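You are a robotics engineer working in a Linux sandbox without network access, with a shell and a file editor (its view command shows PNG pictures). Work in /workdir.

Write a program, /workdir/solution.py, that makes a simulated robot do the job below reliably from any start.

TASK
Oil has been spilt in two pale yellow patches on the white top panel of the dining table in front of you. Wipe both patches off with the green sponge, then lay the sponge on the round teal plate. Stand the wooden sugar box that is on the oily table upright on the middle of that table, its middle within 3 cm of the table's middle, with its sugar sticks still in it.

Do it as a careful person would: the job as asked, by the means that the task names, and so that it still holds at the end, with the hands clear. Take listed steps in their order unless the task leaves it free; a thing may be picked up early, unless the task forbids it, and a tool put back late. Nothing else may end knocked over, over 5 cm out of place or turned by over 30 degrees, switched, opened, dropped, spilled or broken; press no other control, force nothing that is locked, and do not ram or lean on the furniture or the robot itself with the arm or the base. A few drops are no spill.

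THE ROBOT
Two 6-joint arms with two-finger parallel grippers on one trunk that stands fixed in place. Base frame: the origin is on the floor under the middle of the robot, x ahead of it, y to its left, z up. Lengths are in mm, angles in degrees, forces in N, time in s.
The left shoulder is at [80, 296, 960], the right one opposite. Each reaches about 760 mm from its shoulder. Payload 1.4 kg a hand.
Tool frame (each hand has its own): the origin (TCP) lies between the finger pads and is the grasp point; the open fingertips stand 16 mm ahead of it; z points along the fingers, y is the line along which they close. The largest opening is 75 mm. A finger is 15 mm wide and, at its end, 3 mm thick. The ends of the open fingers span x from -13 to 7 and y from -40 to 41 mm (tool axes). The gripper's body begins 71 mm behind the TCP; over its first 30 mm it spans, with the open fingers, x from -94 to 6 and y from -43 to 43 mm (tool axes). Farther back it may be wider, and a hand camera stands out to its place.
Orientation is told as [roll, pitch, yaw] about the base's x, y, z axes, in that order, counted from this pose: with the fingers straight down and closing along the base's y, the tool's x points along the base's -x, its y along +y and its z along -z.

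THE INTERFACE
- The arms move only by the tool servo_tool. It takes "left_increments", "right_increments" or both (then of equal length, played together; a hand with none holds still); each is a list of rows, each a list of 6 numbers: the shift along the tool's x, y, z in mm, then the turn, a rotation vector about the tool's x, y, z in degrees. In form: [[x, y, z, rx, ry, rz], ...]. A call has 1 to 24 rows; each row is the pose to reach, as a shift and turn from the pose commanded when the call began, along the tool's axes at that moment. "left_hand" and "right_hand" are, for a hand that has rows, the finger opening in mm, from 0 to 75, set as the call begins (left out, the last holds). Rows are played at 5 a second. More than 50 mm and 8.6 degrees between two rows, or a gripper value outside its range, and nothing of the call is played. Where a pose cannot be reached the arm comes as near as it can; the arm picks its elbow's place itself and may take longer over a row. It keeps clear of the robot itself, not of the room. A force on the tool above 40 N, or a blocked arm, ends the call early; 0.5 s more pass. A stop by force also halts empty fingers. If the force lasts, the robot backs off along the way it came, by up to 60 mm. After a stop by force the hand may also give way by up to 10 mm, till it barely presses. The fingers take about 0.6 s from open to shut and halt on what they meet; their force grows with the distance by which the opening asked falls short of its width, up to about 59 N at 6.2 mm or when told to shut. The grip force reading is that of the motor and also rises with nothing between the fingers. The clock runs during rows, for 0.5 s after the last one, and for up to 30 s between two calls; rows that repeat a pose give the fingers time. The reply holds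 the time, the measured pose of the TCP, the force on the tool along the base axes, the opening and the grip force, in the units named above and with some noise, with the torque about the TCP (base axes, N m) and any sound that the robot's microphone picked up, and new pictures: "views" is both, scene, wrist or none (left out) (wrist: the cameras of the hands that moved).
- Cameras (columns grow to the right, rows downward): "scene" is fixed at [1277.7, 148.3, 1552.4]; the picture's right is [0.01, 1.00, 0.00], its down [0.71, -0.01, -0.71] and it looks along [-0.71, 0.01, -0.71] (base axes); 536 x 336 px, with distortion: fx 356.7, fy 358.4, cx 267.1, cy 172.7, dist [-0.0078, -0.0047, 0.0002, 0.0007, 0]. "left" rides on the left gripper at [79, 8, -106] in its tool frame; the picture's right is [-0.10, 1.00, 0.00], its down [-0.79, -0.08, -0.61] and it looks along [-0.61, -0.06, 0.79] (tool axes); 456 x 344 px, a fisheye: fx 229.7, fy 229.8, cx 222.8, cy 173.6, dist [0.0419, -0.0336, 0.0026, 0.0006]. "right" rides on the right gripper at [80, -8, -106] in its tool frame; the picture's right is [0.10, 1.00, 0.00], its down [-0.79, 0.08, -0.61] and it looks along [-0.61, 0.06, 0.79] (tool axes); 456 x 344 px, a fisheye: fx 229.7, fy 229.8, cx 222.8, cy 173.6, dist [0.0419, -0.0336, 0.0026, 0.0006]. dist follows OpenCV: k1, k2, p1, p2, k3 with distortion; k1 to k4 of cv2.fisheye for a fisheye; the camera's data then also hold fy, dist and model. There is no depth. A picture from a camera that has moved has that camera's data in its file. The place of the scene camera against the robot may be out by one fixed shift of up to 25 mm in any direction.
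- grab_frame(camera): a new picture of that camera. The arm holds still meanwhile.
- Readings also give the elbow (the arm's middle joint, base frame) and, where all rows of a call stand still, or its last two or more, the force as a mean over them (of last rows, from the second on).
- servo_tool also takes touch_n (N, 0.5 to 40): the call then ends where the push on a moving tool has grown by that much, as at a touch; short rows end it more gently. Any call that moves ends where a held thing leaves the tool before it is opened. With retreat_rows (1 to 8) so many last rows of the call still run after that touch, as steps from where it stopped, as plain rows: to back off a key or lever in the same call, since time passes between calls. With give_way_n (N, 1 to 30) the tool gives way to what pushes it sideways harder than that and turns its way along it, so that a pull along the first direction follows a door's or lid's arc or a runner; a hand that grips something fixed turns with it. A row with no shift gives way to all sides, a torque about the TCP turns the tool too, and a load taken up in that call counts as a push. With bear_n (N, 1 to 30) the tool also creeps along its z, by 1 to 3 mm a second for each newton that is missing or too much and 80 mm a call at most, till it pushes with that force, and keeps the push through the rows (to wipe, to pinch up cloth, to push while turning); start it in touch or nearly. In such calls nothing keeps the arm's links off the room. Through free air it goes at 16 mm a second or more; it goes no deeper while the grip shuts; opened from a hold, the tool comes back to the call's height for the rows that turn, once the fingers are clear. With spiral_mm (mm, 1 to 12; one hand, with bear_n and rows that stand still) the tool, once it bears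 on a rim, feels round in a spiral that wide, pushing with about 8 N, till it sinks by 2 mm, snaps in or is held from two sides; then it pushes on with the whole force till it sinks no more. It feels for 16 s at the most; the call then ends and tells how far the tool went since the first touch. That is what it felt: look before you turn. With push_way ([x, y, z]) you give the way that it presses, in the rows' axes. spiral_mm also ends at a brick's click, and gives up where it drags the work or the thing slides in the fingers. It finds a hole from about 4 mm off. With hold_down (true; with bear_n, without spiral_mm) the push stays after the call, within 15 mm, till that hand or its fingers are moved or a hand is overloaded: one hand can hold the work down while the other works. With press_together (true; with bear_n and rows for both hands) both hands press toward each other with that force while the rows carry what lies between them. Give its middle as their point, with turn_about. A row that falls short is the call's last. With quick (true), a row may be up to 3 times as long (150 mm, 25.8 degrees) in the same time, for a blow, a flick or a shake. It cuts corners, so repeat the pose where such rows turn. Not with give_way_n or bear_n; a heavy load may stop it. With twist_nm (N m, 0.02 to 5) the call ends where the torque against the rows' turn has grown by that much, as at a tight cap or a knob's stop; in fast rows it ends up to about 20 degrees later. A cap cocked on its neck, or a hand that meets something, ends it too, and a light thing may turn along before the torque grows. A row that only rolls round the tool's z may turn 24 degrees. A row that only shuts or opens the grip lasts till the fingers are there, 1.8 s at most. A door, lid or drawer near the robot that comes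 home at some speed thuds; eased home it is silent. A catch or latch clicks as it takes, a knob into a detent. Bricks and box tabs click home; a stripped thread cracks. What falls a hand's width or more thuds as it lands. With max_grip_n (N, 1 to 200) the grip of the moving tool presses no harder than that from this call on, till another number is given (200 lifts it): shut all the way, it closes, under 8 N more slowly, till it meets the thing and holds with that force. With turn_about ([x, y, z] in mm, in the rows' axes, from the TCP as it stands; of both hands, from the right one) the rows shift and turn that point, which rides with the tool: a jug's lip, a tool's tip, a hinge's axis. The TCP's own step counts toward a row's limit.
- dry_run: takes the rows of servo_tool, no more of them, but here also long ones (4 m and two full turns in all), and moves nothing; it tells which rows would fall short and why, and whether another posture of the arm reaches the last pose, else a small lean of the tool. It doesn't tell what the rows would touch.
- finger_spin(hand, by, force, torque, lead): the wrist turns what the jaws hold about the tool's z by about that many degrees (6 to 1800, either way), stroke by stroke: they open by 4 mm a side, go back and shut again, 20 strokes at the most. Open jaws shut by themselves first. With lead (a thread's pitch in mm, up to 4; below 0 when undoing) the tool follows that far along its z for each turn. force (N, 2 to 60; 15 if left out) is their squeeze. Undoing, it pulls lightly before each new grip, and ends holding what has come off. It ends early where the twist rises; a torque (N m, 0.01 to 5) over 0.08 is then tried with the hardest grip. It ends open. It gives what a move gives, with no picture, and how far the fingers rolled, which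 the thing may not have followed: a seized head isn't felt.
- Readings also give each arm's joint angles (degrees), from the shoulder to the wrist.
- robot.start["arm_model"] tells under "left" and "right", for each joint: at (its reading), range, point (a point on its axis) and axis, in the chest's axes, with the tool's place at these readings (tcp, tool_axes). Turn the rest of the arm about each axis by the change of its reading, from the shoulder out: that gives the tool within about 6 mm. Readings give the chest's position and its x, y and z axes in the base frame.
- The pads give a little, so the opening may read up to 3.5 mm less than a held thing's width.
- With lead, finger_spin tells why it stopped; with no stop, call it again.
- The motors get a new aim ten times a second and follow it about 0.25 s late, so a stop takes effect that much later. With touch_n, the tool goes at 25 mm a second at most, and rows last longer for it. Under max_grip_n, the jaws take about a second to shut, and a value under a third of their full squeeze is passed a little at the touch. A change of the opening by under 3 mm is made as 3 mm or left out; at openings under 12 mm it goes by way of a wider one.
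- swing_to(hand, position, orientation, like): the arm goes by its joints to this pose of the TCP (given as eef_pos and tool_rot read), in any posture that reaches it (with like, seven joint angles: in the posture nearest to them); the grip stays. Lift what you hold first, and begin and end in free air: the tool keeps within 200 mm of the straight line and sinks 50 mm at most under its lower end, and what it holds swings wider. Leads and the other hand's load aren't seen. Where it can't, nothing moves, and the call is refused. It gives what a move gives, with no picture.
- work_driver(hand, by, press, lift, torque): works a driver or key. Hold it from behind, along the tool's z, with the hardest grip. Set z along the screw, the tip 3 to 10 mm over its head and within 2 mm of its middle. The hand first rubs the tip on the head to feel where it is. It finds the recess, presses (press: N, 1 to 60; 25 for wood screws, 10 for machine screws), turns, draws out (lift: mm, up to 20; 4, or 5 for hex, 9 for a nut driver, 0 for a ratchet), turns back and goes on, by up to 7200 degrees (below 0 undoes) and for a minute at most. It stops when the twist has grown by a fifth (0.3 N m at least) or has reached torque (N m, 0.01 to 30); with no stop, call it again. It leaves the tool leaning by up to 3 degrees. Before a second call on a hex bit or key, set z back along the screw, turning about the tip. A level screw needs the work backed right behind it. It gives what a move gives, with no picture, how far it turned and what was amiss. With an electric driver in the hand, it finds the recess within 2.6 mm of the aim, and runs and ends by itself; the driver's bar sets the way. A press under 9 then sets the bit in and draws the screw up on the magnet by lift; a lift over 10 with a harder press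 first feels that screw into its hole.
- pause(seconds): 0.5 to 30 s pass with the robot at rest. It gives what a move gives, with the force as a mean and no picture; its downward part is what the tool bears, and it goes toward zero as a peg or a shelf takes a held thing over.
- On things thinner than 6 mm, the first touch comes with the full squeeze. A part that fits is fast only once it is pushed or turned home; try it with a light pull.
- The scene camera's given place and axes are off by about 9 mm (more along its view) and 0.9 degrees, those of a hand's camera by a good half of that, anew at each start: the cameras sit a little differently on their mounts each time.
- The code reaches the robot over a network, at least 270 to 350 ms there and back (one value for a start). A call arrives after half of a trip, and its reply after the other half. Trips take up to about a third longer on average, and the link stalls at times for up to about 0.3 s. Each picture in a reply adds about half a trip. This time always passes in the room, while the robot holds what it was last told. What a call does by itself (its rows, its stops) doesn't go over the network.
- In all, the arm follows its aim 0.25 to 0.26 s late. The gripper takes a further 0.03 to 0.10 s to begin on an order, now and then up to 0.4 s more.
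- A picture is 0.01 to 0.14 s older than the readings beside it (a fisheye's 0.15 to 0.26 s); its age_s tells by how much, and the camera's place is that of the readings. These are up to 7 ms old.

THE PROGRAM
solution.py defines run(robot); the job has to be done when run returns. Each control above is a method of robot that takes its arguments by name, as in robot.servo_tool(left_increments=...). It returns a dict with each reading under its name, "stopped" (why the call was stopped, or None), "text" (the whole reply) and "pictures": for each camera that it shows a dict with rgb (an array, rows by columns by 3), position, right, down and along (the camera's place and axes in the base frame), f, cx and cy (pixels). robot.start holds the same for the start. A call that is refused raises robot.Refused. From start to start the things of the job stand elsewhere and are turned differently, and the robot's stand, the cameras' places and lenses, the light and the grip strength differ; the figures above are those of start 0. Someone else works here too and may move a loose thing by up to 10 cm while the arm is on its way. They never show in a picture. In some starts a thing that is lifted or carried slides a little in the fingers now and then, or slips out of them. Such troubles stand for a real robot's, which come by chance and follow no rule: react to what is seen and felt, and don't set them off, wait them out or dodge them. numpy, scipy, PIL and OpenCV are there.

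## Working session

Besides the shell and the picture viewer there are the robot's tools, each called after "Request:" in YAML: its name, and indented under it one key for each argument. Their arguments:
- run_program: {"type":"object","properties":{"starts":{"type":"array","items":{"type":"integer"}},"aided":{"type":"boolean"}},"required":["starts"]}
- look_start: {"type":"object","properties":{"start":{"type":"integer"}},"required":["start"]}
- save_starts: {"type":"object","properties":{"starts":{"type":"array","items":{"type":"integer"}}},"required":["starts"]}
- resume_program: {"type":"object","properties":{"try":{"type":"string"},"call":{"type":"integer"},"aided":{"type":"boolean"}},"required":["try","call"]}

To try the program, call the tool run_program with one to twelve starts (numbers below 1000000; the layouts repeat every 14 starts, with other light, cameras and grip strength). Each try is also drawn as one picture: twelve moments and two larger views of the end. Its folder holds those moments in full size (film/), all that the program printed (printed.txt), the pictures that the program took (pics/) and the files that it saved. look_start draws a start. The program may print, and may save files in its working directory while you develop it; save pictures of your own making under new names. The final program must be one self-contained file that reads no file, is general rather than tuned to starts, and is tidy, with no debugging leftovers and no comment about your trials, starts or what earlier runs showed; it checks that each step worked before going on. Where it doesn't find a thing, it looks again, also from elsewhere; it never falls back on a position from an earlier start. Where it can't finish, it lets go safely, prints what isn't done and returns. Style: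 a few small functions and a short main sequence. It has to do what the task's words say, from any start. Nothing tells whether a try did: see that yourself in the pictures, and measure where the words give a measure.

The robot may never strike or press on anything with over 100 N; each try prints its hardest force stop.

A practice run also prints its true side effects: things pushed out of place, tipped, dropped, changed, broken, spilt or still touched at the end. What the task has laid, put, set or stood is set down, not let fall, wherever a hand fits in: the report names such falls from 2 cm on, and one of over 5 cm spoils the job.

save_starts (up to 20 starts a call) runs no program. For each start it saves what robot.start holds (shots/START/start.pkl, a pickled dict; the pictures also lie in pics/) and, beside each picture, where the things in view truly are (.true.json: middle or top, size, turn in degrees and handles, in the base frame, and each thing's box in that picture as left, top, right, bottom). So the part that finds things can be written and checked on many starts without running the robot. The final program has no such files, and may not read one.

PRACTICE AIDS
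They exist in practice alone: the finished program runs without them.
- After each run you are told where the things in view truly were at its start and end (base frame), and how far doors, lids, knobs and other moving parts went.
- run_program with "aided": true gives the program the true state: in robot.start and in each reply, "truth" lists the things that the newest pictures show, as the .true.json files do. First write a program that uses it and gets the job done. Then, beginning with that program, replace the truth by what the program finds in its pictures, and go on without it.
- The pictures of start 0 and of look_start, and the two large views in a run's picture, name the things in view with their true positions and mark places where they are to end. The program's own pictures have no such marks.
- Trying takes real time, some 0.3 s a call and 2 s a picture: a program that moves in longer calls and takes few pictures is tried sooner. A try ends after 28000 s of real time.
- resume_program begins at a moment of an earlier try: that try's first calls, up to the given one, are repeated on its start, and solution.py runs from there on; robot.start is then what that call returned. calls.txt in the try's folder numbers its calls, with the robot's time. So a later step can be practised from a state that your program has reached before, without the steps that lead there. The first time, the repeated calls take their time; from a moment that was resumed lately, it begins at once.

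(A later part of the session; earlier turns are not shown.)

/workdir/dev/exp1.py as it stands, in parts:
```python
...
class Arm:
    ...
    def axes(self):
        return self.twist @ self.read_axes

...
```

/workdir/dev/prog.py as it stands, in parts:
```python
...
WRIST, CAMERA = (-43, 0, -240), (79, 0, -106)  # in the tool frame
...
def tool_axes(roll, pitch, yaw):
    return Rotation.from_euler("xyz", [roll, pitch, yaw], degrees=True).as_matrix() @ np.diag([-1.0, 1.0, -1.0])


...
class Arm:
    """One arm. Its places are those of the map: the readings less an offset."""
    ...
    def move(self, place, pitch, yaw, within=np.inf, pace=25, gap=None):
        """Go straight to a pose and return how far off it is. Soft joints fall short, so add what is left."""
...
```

```bash
cd /workdir; cut -c1-210 runs/034_start224/printed.txt | head -190
```

```text
    mount left [-1.4 -1.5  7.3]
    mount right [ 3.8  2.2 -5.5]
## oil_gone
    [1] scene  sponge [318 -58   7] 0.97 plate [353 316   0] 0.66 box [597 232   0] 0.94 table [588.3 101.6   0.7] WASHED
## locate plate
    [2] scene  sponge [318 -58   8] 0.96 plate [352 316   1] 0.68 box [597 233   1] 0.94 table [588.3 101.6   0.7] WASHED
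  3 t4.2 l n6 [287.8 398.4 981. ] [0.2, 0.6, 0.3] F[-2.8, -1.8, -1.3] gap 75.1 0.2N 75  
  4 t6.2 r n6 [ 347.4 -110.6  957.3] [-0.4, -9.6, 34.5] F[4.3, 2.7, 1.4] gap 75.1 0.0N 75  
  5 t7.2 r n1 [ 347.4 -110.7  957.2] [-0.4, -9.6, 34.5] F[3.2, 3.4, 0.2] gap 75.1 0.0N  {'views': 'both'} 
    [5] scene  sponge [318 -58   6] 0.95 plate [370 405   3] 0.31 box [597 233   0] 0.94 table [588.3 101.6   0.7] WASHED
    mount right [ 3.6  1.9 -5.1]
    [5] wrist sponge [344.1 -61.2 753.7   7.3] score 0.97
    [5] wrist box [628.5 241.6 750.3   3.7] score 0.43
    offset right [26.1 -3.6  3.7] clip 0.0
  6 t10.8 r n8 [ 262.8 -395.7  977.5] [0.7, -0.6, 0.2] F[-2.3, 1.5, -2.8] gap 75.1 0.0N 75  
    [6] wrist plate [363.7 345.  749.9   3.4] score 0.92
## locate -> [363.6656682  344.95305933 749.92441696   3.44388704]
  7 t13.8 r n10 [ 344.7 -113.8  957.6] [0.4, -9.5, 32.4] F[-4.4, -2.9, -2.0] gap 75.1 0.1N 75  
  8 t14.8 r n1 [ 344.7 -113.7  957.7] [0.4, -9.6, 32.4] F[-3.2, -2.3, -0.6] gap 75.1 0.1N  {'views': 'both'} 
    [8] scene  sponge [318 -58   6] 0.95 plate [449 368  -1] 0.09 box [597 232   1] 0.94 table [588.3 101.6   0.7] WASHED
    mount right [ 3.6  2.  -5.2]
    [8] wrist sponge [318.9 -59.4 752.1   8. ] score 0.98
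    [8] wrist box [648.8 248.6 750.2   7.4] score 0.53
    offset right [26.9 -5.4  5.8] clip 0.0
  9 t18.4 r n8 [ 262.2 -390.1  976.6] [-0.1, -0.4, -0.2] F[-4.5, 1.0, -2.3] gap 75.1 0.1N 75  
    oil wrist [array([431.,  37.]), array([592.,  -4.])]
## oil_gone -> False
## wipe_oil
## locate sponge
    [10] scene  sponge [322 -59  11] 0.54 plate [352 315   0] 0.67 box [597 233   0] 0.94 table [588.3 101.6   0.7] WASHED
## locate -> [318.09563536 -57.54577159 750.           6.34413646]
  11 t22.5 r n10 [ 256.8 -114.9  898.1] [0.3, -9.3, 41.3] F[-3.8, -5.5, -0.6] gap 75.1 0.1N 75  
  12 t23.5 r n1 [ 256.8 -114.8  898.2] [0.4, -9.3, 41.3] F[-2.2, -2.4, -1.4] gap 75.1 0.0N  {'views': 'both'} 
    [12] scene  sponge [318 -58   7] 0.96 plate [352 317   0] 0.58 box [597 233   0] 0.94 table [588.3 101.6   0.7] WASHED
    mount right [ 3.6  1.4 -5.6]
    [12] wrist sponge [308.3 -54.2 752.4   7.7] score 0.96
    offset right [17.3 -1.9  8.2] clip 0.0
  13 t27.1 r n8 [293.8 -57.5 845.8] [0.3, -38.6, 8.0] F[-0.1, -0.1, 2.5] gap 75.1 0.0N   
  14 t28.1 r n1 [289.3 -61.1 840.8] [0.1, -38.1, 7.4] F[3.4, 1.3, 0.5] gap 75.1 0.1N   
  15 t29.1 r n1 [289.3 -61.2 840.7] [0.1, -38.1, 7.4] F[0.8, -0.6, 1.1] gap 75.1 0.1N  {'views': 'both'} 
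    [15] scene  sponge [318 -58   6] 0.88 plate [348 306   0] 0.58 box [597 233   0] 0.94 table [588.3 101.6   0.7] WASHED
    mount right [ 4.5  1.9 -5. ]
    [15] wrist sponge [313.5 -50.4 755.8   6.3] score 0.94
    offset right [12.5  5.3 14. ] clip 0.06
  16 t31.5 r n2 [292.7 -64.1 819.1] [-0.7, -37.3, 6.8] F[-2.1, -3.0, 0.9] gap 75.1 0.0N 75  
  17 t32.5 r n1 [297.6 -59.2 822.9] [0.1, -38.0, 6.1] F[-1.3, -3.6, -1.0] gap 75.1 0.0N 75  
  18 t33.7 r n2 [302.  -54.3 818.8] [1.1, -38.9, 5.4] F[0.7, 0.6, 1.8] gap 75.1 0.2N 75  ["right hand out of reach, approached as far as the arm can: row 2 (row 2: the arm would meet the robot's body; short by 
  19 t34.7 r n5 [302.  -54.4 818.7] [1.1, -38.8, 5.4] F[-0.7, -0.3, 1.4] gap 75.1 0.1N 75  ["right hand out of reach, approached as far as the arm can: row 1 (row 1: the arm would meet the robot's body; short b
  20 t35.7 r n10 [302.  -54.4 818.7] [1.1, -38.8, 5.4] F[-0.6, -0.2, 1.8] gap 75.1 0.0N 75  ["right hand out of reach, approached as far as the arm can: row 1 (row 1: the arm would meet the robot's body; short 
Setback: the fingers do not get down round the sponge
## let_go
## release
  21 t37.7 r n6 [301.9 -54.5 818.5] [1.1, -38.8, 5.4] F[-0.1, 0.2, 2.6] gap 75.1 0.0N 75  
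  22 t40.1 r n8 [279.5 -61.  877.5] [-1.4, -37.0, 7.2] F[-1.5, -4.2, -2.7] gap 75.1 0.1N   
  23 t41.1 r n1 [279.5 -60.7 877.8] [-1.4, -37.1, 7.2] F[1.3, -1.1, -1.6] gap 75.1 0.0N  {'views': 'both'} 
    [23] scene  sponge [318 -58   6] 0.95 plate [354 314   2] 0.71 box [597 233   0] 0.94 table [588.3 101.6   0.7] WASHED
    mount right [ 3.9  2.  -4.6]
    offset right [12.5  5.3 14. ] clip 0.0
    loom 0.86
  24 t43.6 r n3 [280.1 -61.2 946.2] [-0.6, -37.8, 6.7] F[1.6, -0.6, -3.4] gap 75.1 0.1N 75  
  25 t46.1 r n9 [ 274.7 -401.6  967.1] [1.0, -1.1, 0.0] F[-2.7, 2.4, -0.9] gap 75.1 0.0N 75  
## oil_gone
## oil_gone -> False
## wipe_oil
## locate sponge
    [26] scene  sponge [321 -59  11] 0.47 plate [353 316   2] 0.67 box [597 233   0] 0.94 table [588.3 101.6   0.7] WASHED
## locate -> [318.09235204 -57.67412338 750.           6.20433774]
  27 t50.1 r n10 [ 259.6 -117.6  897.1] [0.5, -9.7, 44.0] F[-3.5, -5.6, -1.5] gap 75.1 0.0N 75  
  28 t51.1 r n1 [ 259.6 -117.6  897.1] [0.5, -9.7, 44.1] F[-2.7, -3.3, -2.3] gap 75.1 0.1N  {'views': 'both'} 
    [28] scene  sponge [318 -58   6] 0.94 plate [353 317  -5] 0.64 box [597 233   0] 0.94 table [588.3 101.6   0.7] WASHED
    mount right [ 3.6  1.7 -5.4]
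    [28] wrist sponge [322.1 -65.1 750.6   7.8] score 0.97
    offset right [16.4 -2.2 14.5] clip 0.0
  29 t54.7 r n8 [295.  -58.  847.1] [0.0, -38.1, 7.7] F[1.5, 0.2, 2.2] gap 75.1 0.0N   
  30 t55.7 r n1 [290.6 -61.8 840.9] [-0.3, -37.8, 7.9] F[2.8, 2.3, 1.4] gap 75.1 0.1N   
  31 t56.7 r n1 [290.6 -61.5 840.7] [-0.2, -37.9, 7.9] F[2.2, 1.4, 0.5] gap 75.1 0.1N  {'views': 'both'} 
    [31] scene  sponge [318 -58   8] 0.90 plate [347 310   5] 0.58 box [597 233   0] 0.94 table [588.3 101.6   0.7] WASHED
    mount right [ 4.2  2.  -5. ]
    [31] wrist sponge [312.8 -50.4 751.    6.5] score 0.95
    offset right [10.8  5.2 15.5] clip 0.0
  32 t59.1 r n2 [296.2 -61.  823.7] [0.2, -37.8, 6.8] F[-1.8, -3.8, 1.2] gap 75.1 0.1N 75  
  33 t60.3 r n2 [299.2 -59.7 817.3] [0.1, -38.3, 6.4] F[-0.5, -0.1, 2.1] gap 75.1 0.1N 75  ["right hand out of reach, approached as far as the arm can: row 2 (row 2: the arm would meet the robot's body; short b
  34 t61.3 r n5 [298.6 -59.8 816.3] [0.0, -38.2, 6.5] F[-1.4, -1.2, 2.0] gap 75.1 0.0N 75  ["right hand out of reach, approached as far as the arm can: row 1 (row 1: the arm would meet the robot's body; short b
  35 t62.3 r n9 [298.5 -59.7 816.2] [0.0, -38.2, 6.6] F[-0.4, 0.4, 1.9] gap 75.1 0.1N 75  ["right hand out of reach, approached as far as the arm can: row 1 (row 1: the arm would meet the robot's body; short by
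Setback: the fingers do not get down round the sponge
## let_go
## release
  36 t64.3 r n6 [298.4 -59.8 816.1] [-0.1, -38.2, 6.6] F[0.4, -0.4, 1.1] gap 75.1 0.0N 75  
  37 t66.7 r n8 [278.3 -65.1 876.1] [-0.9, -37.4, 7.1] F[0.9, -1.1, -3.0] gap 75.1 0.0N   
  38 t67.7 r n1 [278.4 -65.  876.1] [-0.9, -37.4, 7.1] F[1.5, -1.3, -2.7] gap 75.1 0.0N  {'views': 'both'} 
    [38] scene  sponge [318 -58   6] 0.95 plate [352 315  -3] 0.66 box [597 234   1] 0.93 table [588.3 101.6   0.7] WASHED
    mount right [ 3.7  2.  -4.4]
    offset right [10.8  5.2 15.5] clip 0.0
    loom 0.82
  39 t70.2 r n3 [279.3 -65.1 946.6] [0.1, -38.0, 6.3] F[2.1, -0.3, -4.1] gap 75.1 0.1N 75  
  40 t72.8 r n9 [ 274.2 -402.5  964.5] [0.7, -0.5, -0.1] F[-6.2, 3.7, -3.5] gap 75.1 0.1N 75  
## oil_gone
## oil_gone -> False
## wipe_oil
## locate sponge
    [41] scene  sponge [333 -41 -78] 0.43 plate [353 316   0] 0.68 box [597 233   0] 0.94 table [588.3 101.6   0.7] WASHED
## locate -> [317.86849533 -57.63456526 750.           6.32945135]
  42 t76.8 r n10 [ 261.2 -117.8  901.4] [0.2, -9.9, 44.3] F[-3.1, -3.4, -1.7] gap 75.1 0.0N 75  
  43 t77.8 r n1 [ 261.2 -117.6  901.5] [0.2, -9.9, 44.3] F[-1.2, -2.8, 0.0] gap 75.1 0.1N  {'views': 'both'} 
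    [43] scene  sponge [318 -58   6] 0.95 plate [353 317   3] 0.64 box [597 233   0] 0.94 table [588.3 101.6   0.7] WASHED
    mount right [ 3.5  1.7 -5.5]
    [43] wrist sponge [326.3 -64.5 750.3   7.9] score 0.96
    offset right [19.  -1.6 15.8] clip 0.0
  44 t81.4 r n8 [294.  -59.2 845.7] [-0.2, -38.0, 8.2] F[0.6, -1.4, 1.5] gap 75.1 0.0N   
  45 t82.4 r n1 [293.9 -59.3 845.7] [-0.2, -38.0, 8.2] F[0.0, -0.9, 2.6] gap 75.1 0.0N  {'views': 'both'} 
    [45] scene  sponge [318 -58   6] 0.94 plate [343 310  -2] 0.63 box [597 232   0] 0.95 table [588.3 101.6   0.7] WASHED
    mount right [ 3.9  2.1 -4.6]
    [45] wrist sponge [310.9 -50.9 750.2   6.4] score 0.95
    offset right [11.8  5.1 16. ] clip 0.0
  46 t85.0 r n3 [296.1 -58.8 822.3] [0.3, -38.1, 6.5] F[0.0, -0.3, 2.3] gap 75.1 0.0N 75  
  47 t86.2 r n2 [296.8 -58.3 815.9] [0.0, -38.0, 6.4] F[0.2, -1.3, 1.3] gap 75.1 0.1N 75  ["right hand out of reach, approached as far as the arm can: row 2 (row 2: the arm would meet the robot's body; short by
  48 t87.2 r n5 [296.8 -58.4 815.8] [0.0, -38.0, 6.4] F[0.2, -0.9, 1.3] gap 75.1 0.2N 75  ["right hand out of reach, approached as far as the arm can: row 1 (row 1: the arm would meet the robot's body; short by
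  49 t88.2 r n9 [296.8 -58.4 815.8] [0.0, -38.0, 6.4] F[-0.5, 0.0, 1.0] gap 75.1 0.0N 75  ["right hand out of reach, approached as far as the arm can: row 1 (row 1: the arm would meet the robot's body; short by
Setback: the fingers do not get down round the sponge
## let_go
## release
  50 t90.2 r n6 [296.7 -58.4 815.7] [0.0, -37.9, 6.4] F[-0.4, 0.1, 2.2] gap 75.1 0.1N 75  
  51 t92.6 r n8 [275.1 -63.4 875. ] [-1.0, -37.2, 7.0] F[1.5, -2.4, -3.9] gap 75.1 0.1N   
  52 t93.5 r n1 [275.1 -63.4 875. ] [-1.0, -37.2, 7.0] F[1.3, -0.2, -2.3] gap 75.1 0.1N  {'views': 'both'} 
    [52] scene  sponge [318 -58   7] 0.96 plate [354 315   4] 0.66 box [597 232   1] 0.94 table [588.3 101.6   0.7] WASHED
    mount right [ 3.7  2.2 -4.8]
    offset right [11.8  5.1 16. ] clip 0.09
    loom 0.81
  53 t96.2 r n3 [275.  -64.5 943.7] [-0.2, -38.2, 6.1] F[0.5, 1.4, -1.8] gap 75.1 0.1N 75  
  54 t98.8 r n9 [ 278.1 -398.9  966.7] [1.1, -0.9, 0.2] F[-5.4, 3.4, -2.8] gap 75.1 0.1N 75  
## oil_gone
## oil_gone -> False
## wipe_oil
## locate sponge
    [55] scene  sponge [322 -59  11] 0.53 plate [354 316   4] 0.68 box [597 232   1] 0.95 table [588.3 101.6   0.7] WASHED
## locate -> [317.56232151 -57.59590062 750.           7.28569265]
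  56 t102.7 r n10 [ 259.5 -119.   898.1] [0.3, -9.5, 44.4] F[-1.6, -2.7, -1.5] gap 75.1 0.1N 75  
  57 t103.7 r n1 [ 259.5 -118.9  898.1] [0.3, -9.5, 44.5] F[-1.3, -1.6, -0.4] gap 75.1 0.1N  {'views': 'both'} 
    [57] scene  sponge [318 -58   6] 0.95 plate [353 316  -2] 0.67 box [597 233   0] 0.95 table [588.3 101.6   0.7] WASHED
    mount right [ 3.4  1.7 -5.4]
    [57] wrist sponge [323.6 -66.  750.1   7.9] score 0.97
    offset right [17.2 -3.2 16.1] clip 0.0
  58 t107.3 r n8 [295.4 -59.7 846.6] [0.4, -38.5, 7.6] F[0.5, -2.1, 0.9] gap 75.1 0.0N   
  59 t108.3 r n1 [290.2 -62.8 840.9] [-0.1, -38.2, 7.8] F[1.5, -1.2, 1.9] gap 75.1 0.0N   
  60 t109.3 r n1 [290.2 -62.9 840.9] [-0.1, -38.2, 7.9] F[0.8, -0.9, 0.8] gap 75.1 0.2N  {'views': 'both'} 
    [60] scene  sponge [318 -58   7] 0.89 plate [349 311   1] 0.57 box [597 232   0] 0.93 table [588.3 101.6   0.7] WASHED
    mount right [ 3.9  1.8 -5.1]
    [60] wrist sponge [312.  -49.9 750.3   6.2] score 0.95
    offset right [11.   4.5 16.4] clip 0.02
  61 t111.9 r n3 [292.3 -62.8 818.7] [-0.7, -37.3, 6.5] F[-1.1, -3.8, -0.1] gap 75.1 0.2N 75  
  62 t112.9 r n1 [296.5 -58.5 822.5] [0.1, -37.9, 6.0] F[-2.0, -2.6, 0.1] gap 75.1 0.1N 75  
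  63 t114.1 r n2 [301.7 -54.7 815.8] [0.8, -38.6, 5.6] F[-1.2, 0.5, 3.5] gap 75.1 0.2N 75  
  64 t115.1 r n1 [301.9 -54.4 815.9] [0.9, -38.7, 5.5] F[-0.4, 0.0, 1.9] gap 75.1 0.1N 75  ["right hand out of reach, approached as far as the arm can: row 1 (row 1: the arm would meet the robot's body; short b
  65 t116.1 r n4 [301.9 -54.5 815.8] [0.9, -38.7, 5.5] F[-0.6, 1.1, 2.6] gap 75.1 0.1N 75  ["right hand out of reach, approached as far as the arm can: row 1 (row 1: the arm would meet the robot's body; short b
  66 t117.1 r n9 [301.9 -54.6 815.8] [0.8, -38.7, 5.5] F[-0.8, 0.9, 2.1] gap 75.1 0.0N 75  ["right hand out of reach, approached as far as the arm can: row 1 (row 1: the arm would meet the robot's body; short b
Setback: the fingers do not get down round the sponge
## let_go
## release
  67 t119.1 r n6 [301.9 -54.7 815.6] [0.8, -38.7, 5.6] F[-1.9, 0.5, 2.7] gap 75.1 0.0N 75  
  68 t121.5 r n8 [281.  -61.8 873.8] [-1.1, -37.2, 7.2] F[0.1, -2.2, -3.0] gap 75.1 0.0N   
  69 t122.5 r n1 [281.1 -61.8 873.9] [-1.0, -37.2, 7.2] F[0.2, -1.6, -2.9] gap 75.1 0.1N  {'views': 'both'} 
    [69] scene  sponge [318 -58   6] 0.95 plate [354 315   5] 0.72 box [597 232   1] 0.95 table [588.3 101.6   0.7] WASHED
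    mount right [ 3.8  2.3 -4.5]
    offset right [11.   4.5 16.4] clip 0.04
    loom 0.84
  70 t125.0 r n3 [281.2 -61.5 944.4] [-0.3, -37.8, 6.2] F[1.0, 0.3, -2.5] gap 75.1 0.0N 75  
  71 t127.8 r n9 [ 277.7 -402.9  965.6] [0.6, -0.9, -0.2] F[-6.7, 2.0, -2.8] gap 75.1 0.0N 75  
## oil_gone
## oil_gone -> False
## wipe_oil
## locate sponge
    [72] scene  sponge [333 -41  99] 0.44 plate [354 316   3] 0.70 box [597 233   0] 0.94 table [588.3 101.6   0.7] WASHED
## locate -> [317.97126862 -57.67177254 750.           6.2354953 ]
  73 t131.7 r n10 [ 258.6 -115.9  899.4] [0.4, -9.6, 44.1] F[-0.2, -1.3, -1.0] gap 75.1 0.0N 75  
  74 t132.7 r n1 [ 258.6 -115.5  899.4] [0.4, -9.7, 44.2] F[0.0, -2.2, -0.4] gap 75.1 0.0N  {'views': 'both'} 
    [74] scene  sponge [318 -58   6] 0.94 plate [353 316  -2] 0.65 box [597 233   1] 0.94 table [588.3 101.6   0.7] WASHED
    mount right [ 3.6  1.4 -5.3]
    [74] wrist sponge [324.9 -65.1 750.3   8. ] score 0.96
    offset right [17.7 -3.  16.7] clip 0.0
  75 t136.2 r n8 [292.9 -59.1 847.7] [0.4, -38.5, 7.7] F[1.0, -0.9, 3.5] gap 75.1 0.1N   
  76 t137.2 r n1 [290.4 -61.4 841.5] [0.0, -38.1, 8.1] F[-1.7, -4.7, 1.3] gap 75.1 0.0N   
  77 t138.2 r n1 [290.2 -61.9 841.1] [-0.2, -38.0, 8.2] F[-1.4, -1.5, 1.7] gap 75.1 0.0N  {'views': 'both'} 
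    [77] scene  sponge [319 -58   9] 0.90 plate [348 310  -2] 0.59 box [597 233   0] 0.93 table [588.3 101.6   0.7] WASHED
    mount right [ 4.1  2.2 -4.9]
    [77] wrist sponge [311.9 -50.6 749.5   6.5] score 0.95
    offset right [10.7  4.4 16.2] clip 0.0
  78 t140.8 r n3 [296.3 -61.6 821.1] [0.0, -37.5, 6.6] F[0.3, -0.9, 2.5] gap 75.1 0.0N 75  
  79 t142.0 r n2 [299.8 -59.3 814.4] [0.0, -38.0, 6.4] F[-0.2, 0.0, 1.9] gap 75.1 0.0N 75  ["right hand out of reach, approached as far as the arm can: row 2 (row 2: the arm would meet the robot's body; short b
  80 t143.0 r n4 [299.9 -59.4 814.4] [0.0, -38.0, 6.4] F[-0.2, -1.3, 1.3] gap 75.1 0.0N 75  ["right hand out of reach, approached as far as the arm can: row 1 (row 1: the arm would meet the robot's body; short 
  81 t144.0 r n9 [299.8 -59.4 814.3] [0.0, -38.0, 6.4] F[0.3, -0.9, 1.7] gap 75.1 0.1N 75  ["right hand out of reach, approached as far as the arm can: row 1 (row 1: the arm would meet the robot's body; short b
```

View /workdir/runs/034_start224/film.png

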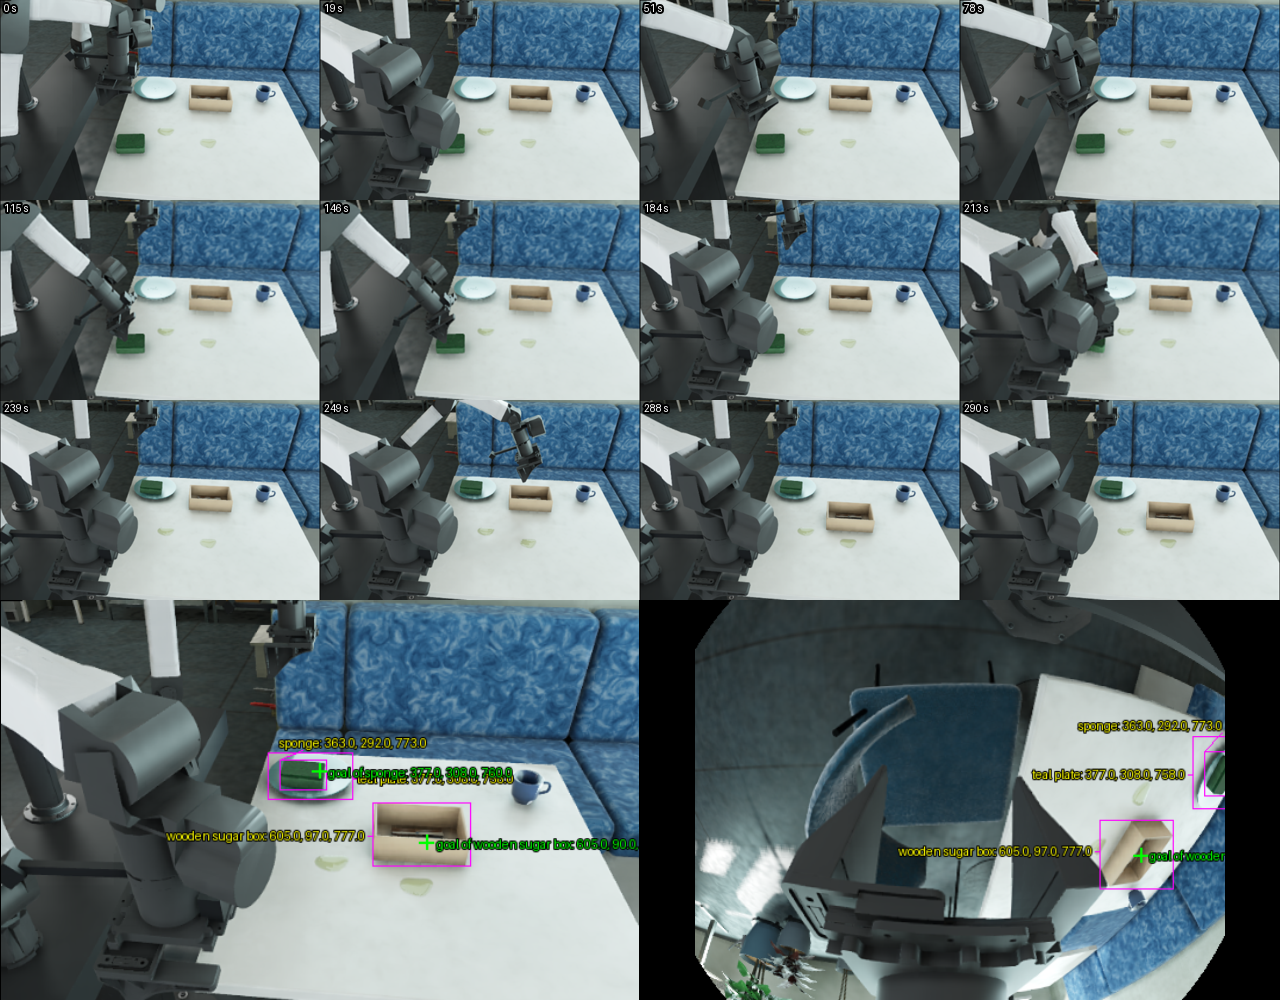

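```bash
cd /workdir; cut -c1-200 runs/034_start224/printed.txt | sed -n 215,310p; echo ======; cut -c1-330 runs/034_start140/printed.txt | head -40
```

```text
  90 t162.9 r n8 [293.6 -58.  844.3] [0.3, -38.2, 7.7] F[0.2, -1.9, 1.0] gap 75.1 0.2N   
  91 t163.9 r n1 [293.6 -58.  844.3] [0.3, -38.2, 7.7] F[0.7, -1.2, 1.6] gap 75.1 0.0N  {'views': 'both'} 
    [91] scene  sponge [318 -58   8] 0.93 plate [343 310  -4] 0.63 box [597 232   0] 0.94 table [588.3 101.6   0.7] WASHED
    mount right [ 4.2  2.3 -5. ]
    [91] wrist sponge [312.8 -50.7 750.    6.3] score 0.95
    offset right [11.9  4.9 16.2] clip 0.0
  92 t166.4 r n3 [297.3 -60.6 821.2] [0.0, -38.0, 6.2] F[0.7, -0.2, 2.5] gap 75.1 0.0N 75  
  93 t167.6 r n2 [298.2 -59.7 815.2] [0.0, -38.0, 6.2] F[0.8, -0.1, 1.6] gap 75.1 0.1N 75  ["right hand out of reach, approached as far as the arm can: row 2 (row 2: the arm would meet the robot's bod
  94 t168.6 r n4 [298.1 -59.7 815.2] [0.0, -38.0, 6.2] F[0.7, -0.5, 1.9] gap 75.1 0.1N 75  ["right hand out of reach, approached as far as the arm can: row 1 (row 1: the arm would meet the robot's bod
  95 t169.6 r n9 [298.1 -59.7 815.1] [0.0, -38.0, 6.2] F[0.7, 0.0, 1.5] gap 75.1 0.2N 75  ["right hand out of reach, approached as far as the arm can: row 1 (row 1: the arm would meet the robot's body
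Setback: the fingers do not get down round the sponge
## let_go
## release
  96 t171.6 r n6 [298.  -59.8 815. ] [0.0, -38.0, 6.2] F[0.4, 0.3, 1.9] gap 75.1 0.2N 75  
  97 t174.0 r n8 [275.2 -65.5 873.4] [-1.2, -37.2, 7.1] F[-0.5, -0.8, -4.7] gap 75.1 0.0N   
  98 t175.0 r n1 [275.2 -65.2 873.6] [-1.2, -37.2, 7.1] F[0.8, -0.9, -2.3] gap 75.1 0.1N  {'views': 'both'} 
    [98] scene  sponge [318 -58   6] 0.94 plate [353 315   4] 0.66 box [597 232   1] 0.94 table [588.3 101.6   0.7] WASHED
    mount right [ 4.4  2.2 -4.8]
    offset right [11.9  4.9 16.2] clip 0.01
    loom 0.8
  99 t177.5 r n3 [275.2 -65.4 944.7] [0.0, -38.1, 6.4] F[0.9, -1.3, -3.1] gap 75.1 0.1N 75  
  100 t180.2 r n9 [ 276.3 -401.7  963.3] [0.9, -1.1, -0.3] F[-6.8, 2.8, -2.9] gap 75.1 0.1N 75  
## oil_gone
## oil_gone -> False
## sponge_laid
## locate plate
    [101] scene  sponge [334 -41  99] 0.43 plate [354 315   5] 0.72 box [597 233   0] 0.95 table [588.3 101.6   0.7] WASHED
  102 t182.6 l n3 [338.9 342.6 959.8] [-0.6, -9.8, 9.3] F[-0.3, 1.1, 0.3] gap 75.1 0.0N 75  
  103 t183.6 l n1 [338.8 342.5 959.8] [-0.6, -9.8, 9.3] F[2.8, 1.5, 1.6] gap 75.1 0.1N  {'views': 'both'} 
    [103] scene  sponge [334 -41  99] 0.43 plate [354 315   3] 0.71 box [597 232   0] 0.94 table [588.3 101.6   0.7] WASHED
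    [103] wrist sponge [345.8 -54.1 750.1   3.9] score 0.93
    [103] wrist box [622.1 230.7 749.1  -2.1] score 0.52
    offset left [27.5  3.4  0.1] clip 0.01
  104 t186.3 l n3 [260.8 392.5 979. ] [0.3, -1.1, 0.3] F[-0.5, 0.2, 0.4] gap 75.1 0.0N 75  
    [104] wrist plate [350.4 306.6 755.2   1.6] score 0.96
## locate -> [350.40357934 306.61884277 755.23478984   1.57142247]
## locate sponge
    [105] scene  sponge [333 -42 -78] 0.43 plate [354 316   3] 0.73 box [597 233   0] 0.94 table [588.3 101.6   0.7] WASHED
## locate -> [318.27048383 -57.54237396 750.           6.1984133 ]
## sponge_laid -> False
## lay_sponge
## locate plate
    [106] scene  sponge [333 -41 -80] 0.43 plate [353 316   2] 0.66 box [597 232   0] 0.93 table [588.3 101.6   0.7] WASHED
## locate -> [350.40357934 306.61884277 755.23478984   1.57142247]
## locate sponge
    [107] scene  sponge [333 -42 -78] 0.43 plate [351 316   0] 0.58 box [597 233   0] 0.94 table [588.3 101.6   0.7] WASHED
## locate -> [318.27048383 -57.54237396 750.           6.1984133 ]
  108 t193.5 l n14 [269.4  11.8 900.8] [-0.5, -9.5, -52.5] F[-2.9, 4.0, -1.2] gap 75.1 0.1N 75  
  109 t194.5 l n1 [269.3  11.8 900.9] [-0.5, -9.5, -52.5] F[-3.9, 3.2, -1.0] gap 75.1 0.1N  {'views': 'both'} 
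    [109] scene  sponge [333 -41 -78] 0.43 plate [369 419  -6] 0.50 box [597 232   0] 0.94 table [588.3 101.6   0.7] WASHED
    mount left [-2.  -1.7  7.6]
    [109] wrist sponge [304.2 -65.2 754.3   7.9] score 0.97
    offset left [13.5 -4.3  4.4] clip 0.04
  110 t198.6 l n11 [292.5 -65.3 844.6] [-0.5, -5.5, 7.5] F[-0.8, 2.4, 0.1] gap 75.1 0.1N   
  111 t199.6 l n1 [292.4 -65.5 844.5] [-0.5, -5.5, 7.7] F[-2.2, 3.5, 0.1] gap 75.1 0.1N  {'views': 'both'} 
    [111] scene  sponge [332 -41 -81] 0.43 plate [353 424  -2] 0.34 box [597 233   0] 0.94 table [588.3 101.6   0.7] WASHED
    mount left [-1.1 -1.2  6.9]
    [111] wrist sponge [316.6 -66.  755.1   7.9] score 0.96
    offset left [ 11.9 -12.7   9.5] clip 0.06
  112 t202.0 l n2 [295.3 -58.5 821.6] [0.5, -4.8, 7.6] F[-3.9, 3.8, 0.0] gap 75.1 0.0N 75  
  113 t203.2 l n2 [300.4 -62.4 811.8] [-0.4, -5.2, 7.9] F[-0.8, 1.4, 1.4] gap 75.1 0.0N 75  
  114 t204.2 l n1 [300.6 -60.8 808.2] [-0.4, -5.2, 8.1] F[0.2, -0.8, 1.2] gap 75.1 0.1N 75  
  115 t205.8 l n4 [306.9 -59.5 785.6] [0.0, -5.1, 8.3] F[0.3, 0.4, 1.6] gap 75.1 0.0N 75  
  116 t207.2 l n3 [310.6 -57.7 773.6] [0.2, -4.9, 7.9] F[-1.2, 0.0, 2.7] gap 75.1 0.1N 75  
  117 t213.1 l n8 [310.  -58.  773.7] [0.4, -4.7, 7.4] F[-0.2, 0.0, 2.2] gap 34.3 9.7N 0 {'max_grip_n': 15} 
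  118 t214.9 l n5 [307.2 -54.4 792.8] [1.3, -4.1, 7.7] F[-0.4, 1.6, -1.9] gap 32.9 9.3N   
  119 t216.1 l n2 [309.8 -57.5 810.3] [0.0, -4.9, 7.8] F[-2.7, 3.5, -2.2] gap 32.9 9.2N   
  120 t221.7 l n24 [342.1 304.8 807.9] [-0.5, -5.4, 0.2] F[3.8, -0.6, -1.0] gap 32.9 9.2N   
    [121] scene  sponge [334 364  -6] 0.91 plate [354 316   6] 0.40 box [597 233   0] 0.93 table [588.3 101.6   0.7] WASHED
## put_down
  122 t224.4 l n4 [340.  306.3 791.5] [-0.4, -6.1, -0.4] F[1.6, -0.2, 1.5] gap 32.9 8.9N   
  123 t227.2 l n10 [340.2 306.9 780.9] [-0.4, -6.2, -0.4] F[0.8, -0.5, 1.2] gap 32.9 9.3N  {'bear_n': 1.5} 
## release
  124 t229.6 l n6 [339.8 306.7 780.4] [-0.4, -6.2, -0.4] F[-0.5, -0.4, 2.4] gap 75.1 0.0N 75  
  125 t232.0 l n8 [315.6 306.9 840.7] [0.1, -3.6, -0.6] F[-0.4, 1.2, -2.1] gap 75.1 0.0N   
  126 t233.0 l n1 [315.7 306.9 840.7] [0.0, -3.6, -0.6] F[-0.7, 0.9, -2.2] gap 75.1 0.0N  {'views': 'both'} 
    [126] scene  sponge [341 310  -6] 0.96 plate [352 317  -3] 0.70 box [597 233   0] 0.95 table [588.3 101.6   0.7] WASHED
    mount left [-1.3 -1.3  7. ]
    offset left [ 11.9 -12.7   9.5] clip 0.0
    loom 0.94
  127 t235.5 l n3 [316.1 307.7 910.3] [0.0, -5.1, -0.5] F[-1.8, -0.2, -3.6] gap 75.1 0.0N 75  
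  128 t237.1 l n4 [277.6 411.4 972.6] [0.2, -0.6, 0.1] F[-4.9, -2.0, -3.4] gap 75.1 0.1N 75  
## sponge_laid
## locate plate
    [129] scene  sponge [340 310  -5] 0.95 plate [354 316  -4] 0.68 box [597 232   0] 0.93 table [588.3 101.6   0.7] WASHED
## locate -> [350.40357934 306.61884277 755.23478984   1.57142247]
## locate sponge
    [130] scene  sponge [341 310  -4] 0.95 plate [355 316   5] 0.71 box [597 233   0] 0.93 table [588.3 101.6   0.7] WASHED
## locate -> [340.59212379 309.69328032 750.          -4.18838279]
## sponge_laid -> True
## box_centred
## locate box
    [131] scene  sponge [340 310  -5] 0.95 plate [355 316  -3] 0.74 box [597 233   1] 0.94 table [588.3 101.6   0.7] WASHED
## locate -> [596.99026542 232.83603365 750.           0.6177606 ]
## box_centred -> False
## centre_box
======
    mount left [10.1  4.5 -9.1]
    mount right [-8.8  1.1 12.2]
## oil_gone
    [1] scene  sponge [367 -65  10] 0.96 plate [408 306   2] 0.90 box [646 223   0] 0.97 table [637.7  89.8   0.4] 
    oil scene [array([627., -21.]), array([477.,  27.])]
## oil_gone -> False
## wipe_oil
## locate sponge
    [2] scene  sponge [366 -65   9] 0.96 plate [408 306   2] 0.93 box [646 223   0] 0.97 table [637.7  89.8   0.4] 
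## locate -> [366.37963041 -65.26116833 750.           9.46584447]
  3 t3.9 l n6 [290.  403.1 977.8] [0.5, 0.0, 0.1] F[-3.0, -2.0, -1.4] gap 75.0 0.1N 75  
  4 t6.1 r n7 [ 304.4 -115.7  897.3] [-0.1, -9.5, 38.8] F[2.5, 4.0, 0.0] gap 75.0 0.0N 75  
  5 t7.1 r n1 [ 304.2 -115.9  897.6] [-0.2, -9.5, 38.8] F[3.1, 1.8, -0.1] gap 75.0 0.0N  {'views': 'both'} 
    [5] scene  sponge [366 -65   9] 0.96 plate [408 306  -1] 0.87 box [646 223   0] 0.98 table [637.7  89.8   0.4] 
    mount right [-8.1  0.8 11.9]
    [5] wrist sponge [337.2 -61.5 755.1   7.1] score 0.97
    offset right [-29.    3.7   5.1] clip 0.0
  6 t10.2 r n7 [339.  -67.2 851.1] [0.9, -34.6, 6.7] F[-0.2, -0.3, 1.8] gap 75.0 0.1N   
  7 t11.3 r n1 [337.7 -69.3 842.2] [0.3, -33.9, 7.0] F[-0.5, -1.4, 1.9] gap 75.0 0.1N   
  8 t12.4 r n1 [337.6 -69.3 842.2] [0.3, -33.9, 7.1] F[-0.5, -0.2, 2.5] gap 75.0 0.0N  {'views': 'both'} 
    [8] scene  sponge [366 -65   9] 0.96 plate [408 306  -1] 0.85 box [647 223   0] 0.96 table [637.7  89.8   0.4] 
    mount right [-7.8  1.  12.4]
    [8] wrist sponge [360.2 -56.9 758.    6.3] score 0.95
    offset right [-35.2  12.2  13.1] clip 0.05
  9 t14.5 r n2 [341.  -71.3 817.3] [-0.8, -33.4, 6.9] F[-1.9, -5.7, 0.9] gap 75.0 0.0N 75  
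  10 t15.6 r n1 [346.9 -64.8 823. ] [0.3, -34.2, 6.0] F[-0.8, -2.8, 1.3] gap 75.0 0.1N 75  
  11 t16.6 r n1 [346.2 -65.6 822.4] [0.3, -34.1, 6.0] F[1.6, 1.8, -0.3] gap 75.0 0.1N 75  
  12 t17.9 r n2 [348.5 -66.  810.8] [0.1, -34.4, 5.9] F[-0.1, 1.2, 2.1] gap 75.0 0.1N 75  
  13 t19.1 r n4 [349.1 -65.9 806.1] [0.1, -34.4, 6.0] F[-0.6, 0.1, 2.0] gap 75.0 0.1N 75  ["right hand out of reach, approached as far as the arm can: row 2 (row 2: the arm would meet the robot's body; short by 8.0 mm and 0.0 degrees)"]
  14 t21.3 r n7 [360.4 -68.8 774.7] [-0.3, -34.1, 6.4] F[-1.5, 0.2, 2.5] gap 75.0 0.1N 75  
  15 t22.4 r n1 [359.2 -67.7 773.8] [-0.4, -34.0, 6.6] F[-0.8, -1.3, 1.7] gap 75.0 0.0N 75  
  16 t28.4 r n8 [360.9 -66.2 775. ] [-0.1, -34.1, 6.1] F[-1.2, 0.0, 3.6] gap 31.6 9.2N 0 {'max_grip_n': 15} 
    [17] scene  sponge [371 -70  11] 0.93 plate [408 306   2] 0.88 box [646 223   0] 0.97 table [637.7  89.8   0.4] 
## wipe
  18 t31.2 r n3 [357.1 -69.6 782.2] [-0.8, -33.1, 6.9] F[0.5, -0.3, -2.5] gap 30.2 8.7N   
  19 t32.9 r n2 [359.6 -66.7 793.5] [-0.1, -33.7, 6.4] F[0.7, 0.4, -2.6] gap 28.6 9.8N   
  20 t37.5 r n19 [633.3 -47.8 808.3] [0.3, -35.2, 29.0] F[-12.3, -5.5, 0.2] gap 28.6 10.2N   
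  21 t38.8 r n2 [633.  -53.7 793.8] [-0.1, -34.1, 29.5] F[-5.3, -1.7, 0.8] gap 28.6 9.3N   
  22 t40.2 r n3 [631.4 -56.4 778.4] [0.0, -34.3, 29.4] F[0.7, 0.4, 2.7] gap 28.8 10.2N   
  23 t43.1 r n10 [633.2 -55.5 774.2] [0.0, -35.1, 29.4] F[0.1, -0.8, 4.5] gap 28.8 10.3N  {'bear_n': 3.0} 
```

```bash
cd /workdir; cat dev/prog.py > solution.py; cat >> solution.py <<'EOF'


def run(robot):
    import re
    arm = Arm(robot, "right")
    arm.move(np.array([400., -150, 900]), 20, 0, 3)
    first = True
    for y, yaw in ((-60, 7), (-60, -25), (-60, 40), (-180, 0), (20, 0), (-280, 0)):
        for pitch in (5, 20, 30, 38):
            out = []
            for z in (780, 800, 820, 840, 860):
                R = tool_axes(0, -pitch, yaw)
                spin = Rotation.from_matrix(arm.axes.T @ R).as_rotvec(degrees=True)
                xs = 375 - 6 * np.arange(24)
                rows = [np.r_[arm.axes.T @ (np.array([x, y, z]) - arm.reading), spin].round(2).tolist() for x in xs]
                t = robot.dry_run(right_increments=rows)["text"]
                if first and "row" in t and pitch == 38: print(t); first = False
                m = re.search(r"row (\d+)", t)
                if not m: out.append("  ---  "); continue
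                x = xs[int(m.group(1)) - 1] + 3
                cam = np.array([x, y, z]) + R @ CAMERA
                out.append(f"{x}:{cam[0]:.0f}/{cam[2]:.0f}" + ("" if "body" in t else "?"))
            print(y, yaw, pitch, *out)
EOF
```

```text
(no output)
```

Request:
run_program:
  starts: [224]
  aided: true

```text
start 224: the program ran to its end; ended at 38 s after 122 calls; force stops 0; side effects: spare sponge was laid on the spill, not wiped over it; picture: runs/035_start224/film.png
truly, at the start (base frame, mm): sponge middle [334.0, -64.0, 766.0]; teal plate middle [377.0, 308.0, 758.0], turned 15.0 degrees; wooden sugar box middle [615.0, 223.0, 777.0], turned 0.0 degrees; first dining table top [605.0, 90.0, 750.0], turned 0.0 degrees; sugar stick middle [615.0, 198.0, 759.0], turned 0.0 degrees; sugar stick middle [615.0, 223.0, 759.0], turned 0.0 degrees; sugar stick middle [615.0, 248.0, 759.0], turned 0.0 degrees
truly, at the end (base frame, mm): sponge middle [334.0, -64.0, 766.0]; teal plate middle [377.0, 308.0, 758.0], turned 15.0 degrees; wooden sugar box middle [615.0, 223.0, 777.0], turned 0.0 degrees; first dining table top [605.0, 90.0, 750.0], turned 0.0 degrees; sugar stick middle [615.0, 198.0, 759.0], turned 0.0 degrees; sugar stick middle [615.0, 223.0, 759.0], turned 0.0 degrees; sugar stick middle [615.0, 248.0, 759.0], turned 0.0 degrees
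-60 7 5   ---     ---     ---     ---     ---  
-60 7 20 294:184/853   ---     ---     ---     ---  
-60 7 30 306:185/832 312:191/852   ---     ---     ---  
right hand would fall short: row 11, 12, 13, 14, 15, 16, 17, 18, 19, 20, 21, 22, 23, 24 (row 11: the arm would meet the robot's body; short by 3.0 mm and 0.0 degrees; no clear posture reaches the last pose from here; it does with the tool turned by [-3.0, 30.0, 0.0] degrees about the base axes)
-60 7 38 318:191/815 318:191/835 318:191/855   ---     ---  
-60 -25 5   ---     ---     ---     ---     ---  
-60 -25 20 288:188/853   ---     ---     ---     ---  
-60 -25 30 306:196/832 300:190/852   ---     ---     ---  
-60 -25 38 306:190/815 306:190/835 306:190/855   ---     ---  
-60 40 5   ---     ---     ---     ---     ---  
-60 40 20 264:179/853   ---     ---     ---     ---  
-60 40 30 276:183/832 276:183/852   ---     ---     ---  
-60 40 38 282:184/815 282:184/835 282:184/855   ---     ---  
-180 0 5   ---     ---     ---     ---     ---  
-180 0 20 300:190/853   ---     ---     ---     ---  
-180 0 30 312:191/832 312:191/852   ---     ---     ---  
-180 0 38 318:190/815 318:190/835 318:190/855 240:112/875   ---  
20 0 5   ---     ---     ---     ---   294:206/959?
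20 0 20 300:190/853   ---     ---     ---   342:232/933?
20 0 30 312:191/832 312:191/852   ---     ---   330:209/912?
20 0 38 318:190/815 318:190/835 318:190/855   ---     ---  
-280 0 5   ---     ---     ---     ---     ---  
-280 0 20 300:190/853 240:130/873   ---   252:142/913 258:148/933
-280 0 30 312:191/832 312:191/852 252:131/872 246:125/892 264:143/912
-280 0 38 318:190/815 318:190/835 318:190/855 258:130/875 252:124/895
```

```bash
cd /workdir; cp dev/prog.py solution.py; cat $(ls -d runs/*_start224 | tail -1)/printed.txt | cut -c1-600
```

```text
-60 7 5   ---     ---     ---     ---     ---  
-60 7 20 294:184/853   ---     ---     ---     ---  
-60 7 30 306:185/832 312:191/852   ---     ---     ---  
right hand would fall short: row 11, 12, 13, 14, 15, 16, 17, 18, 19, 20, 21, 22, 23, 24 (row 11: the arm would meet the robot's body; short by 3.0 mm and 0.0 degrees; no clear posture reaches the last pose from here; it does with the tool turned by [-3.0, 30.0, 0.0] degrees about the base axes)
-60 7 38 318:191/815 318:191/835 318:191/855   ---     ---  
-60 -25 5   ---     ---     ---     ---     ---  
-60 -25 20 288:188/853   ---     ---     ---     ---  
-60 -25 30 306:196/832 300:190/852   ---     ---     ---  
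-60 -25 38 306:190/815 306:190/835 306:190/855   ---     ---  
-60 40 5   ---     ---     ---     ---     ---  
-60 40 20 264:179/853   ---     ---     ---     ---  
-60 40 30 276:183/832 276:183/852   ---     ---     ---  
-60 40 38 282:184/815 282:184/835 282:184/855   ---     ---  
-180 0 5   ---     ---     ---     ---     ---  
-180 0 20 300:190/853   ---     ---     ---     ---  
-180 0 30 312:191/832 312:191/852   ---     ---     ---  
-180 0 38 318:190/815 318:190/835 318:190/855 240:112/875   ---  
20 0 5   ---     ---     ---     ---   294:206/959?
20 0 20 300:190/853   ---     ---     ---   342:232/933?
20 0 30 312:191/832 312:191/852   ---     ---   330:209/912?
20 0 38 318:190/815 318:190/835 318:190/855   ---     ---  
-280 0 5   ---     ---     ---     ---     ---  
-280 0 20 300:190/853 240:130/873   ---   252:142/913 258:148/933
-280 0 30 312:191/832 312:191/852 252:131/872 246:125/892 264:143/912
-280 0 38 318:190/815 318:190/835 318:190/855 258:130/875 252:124/895
```

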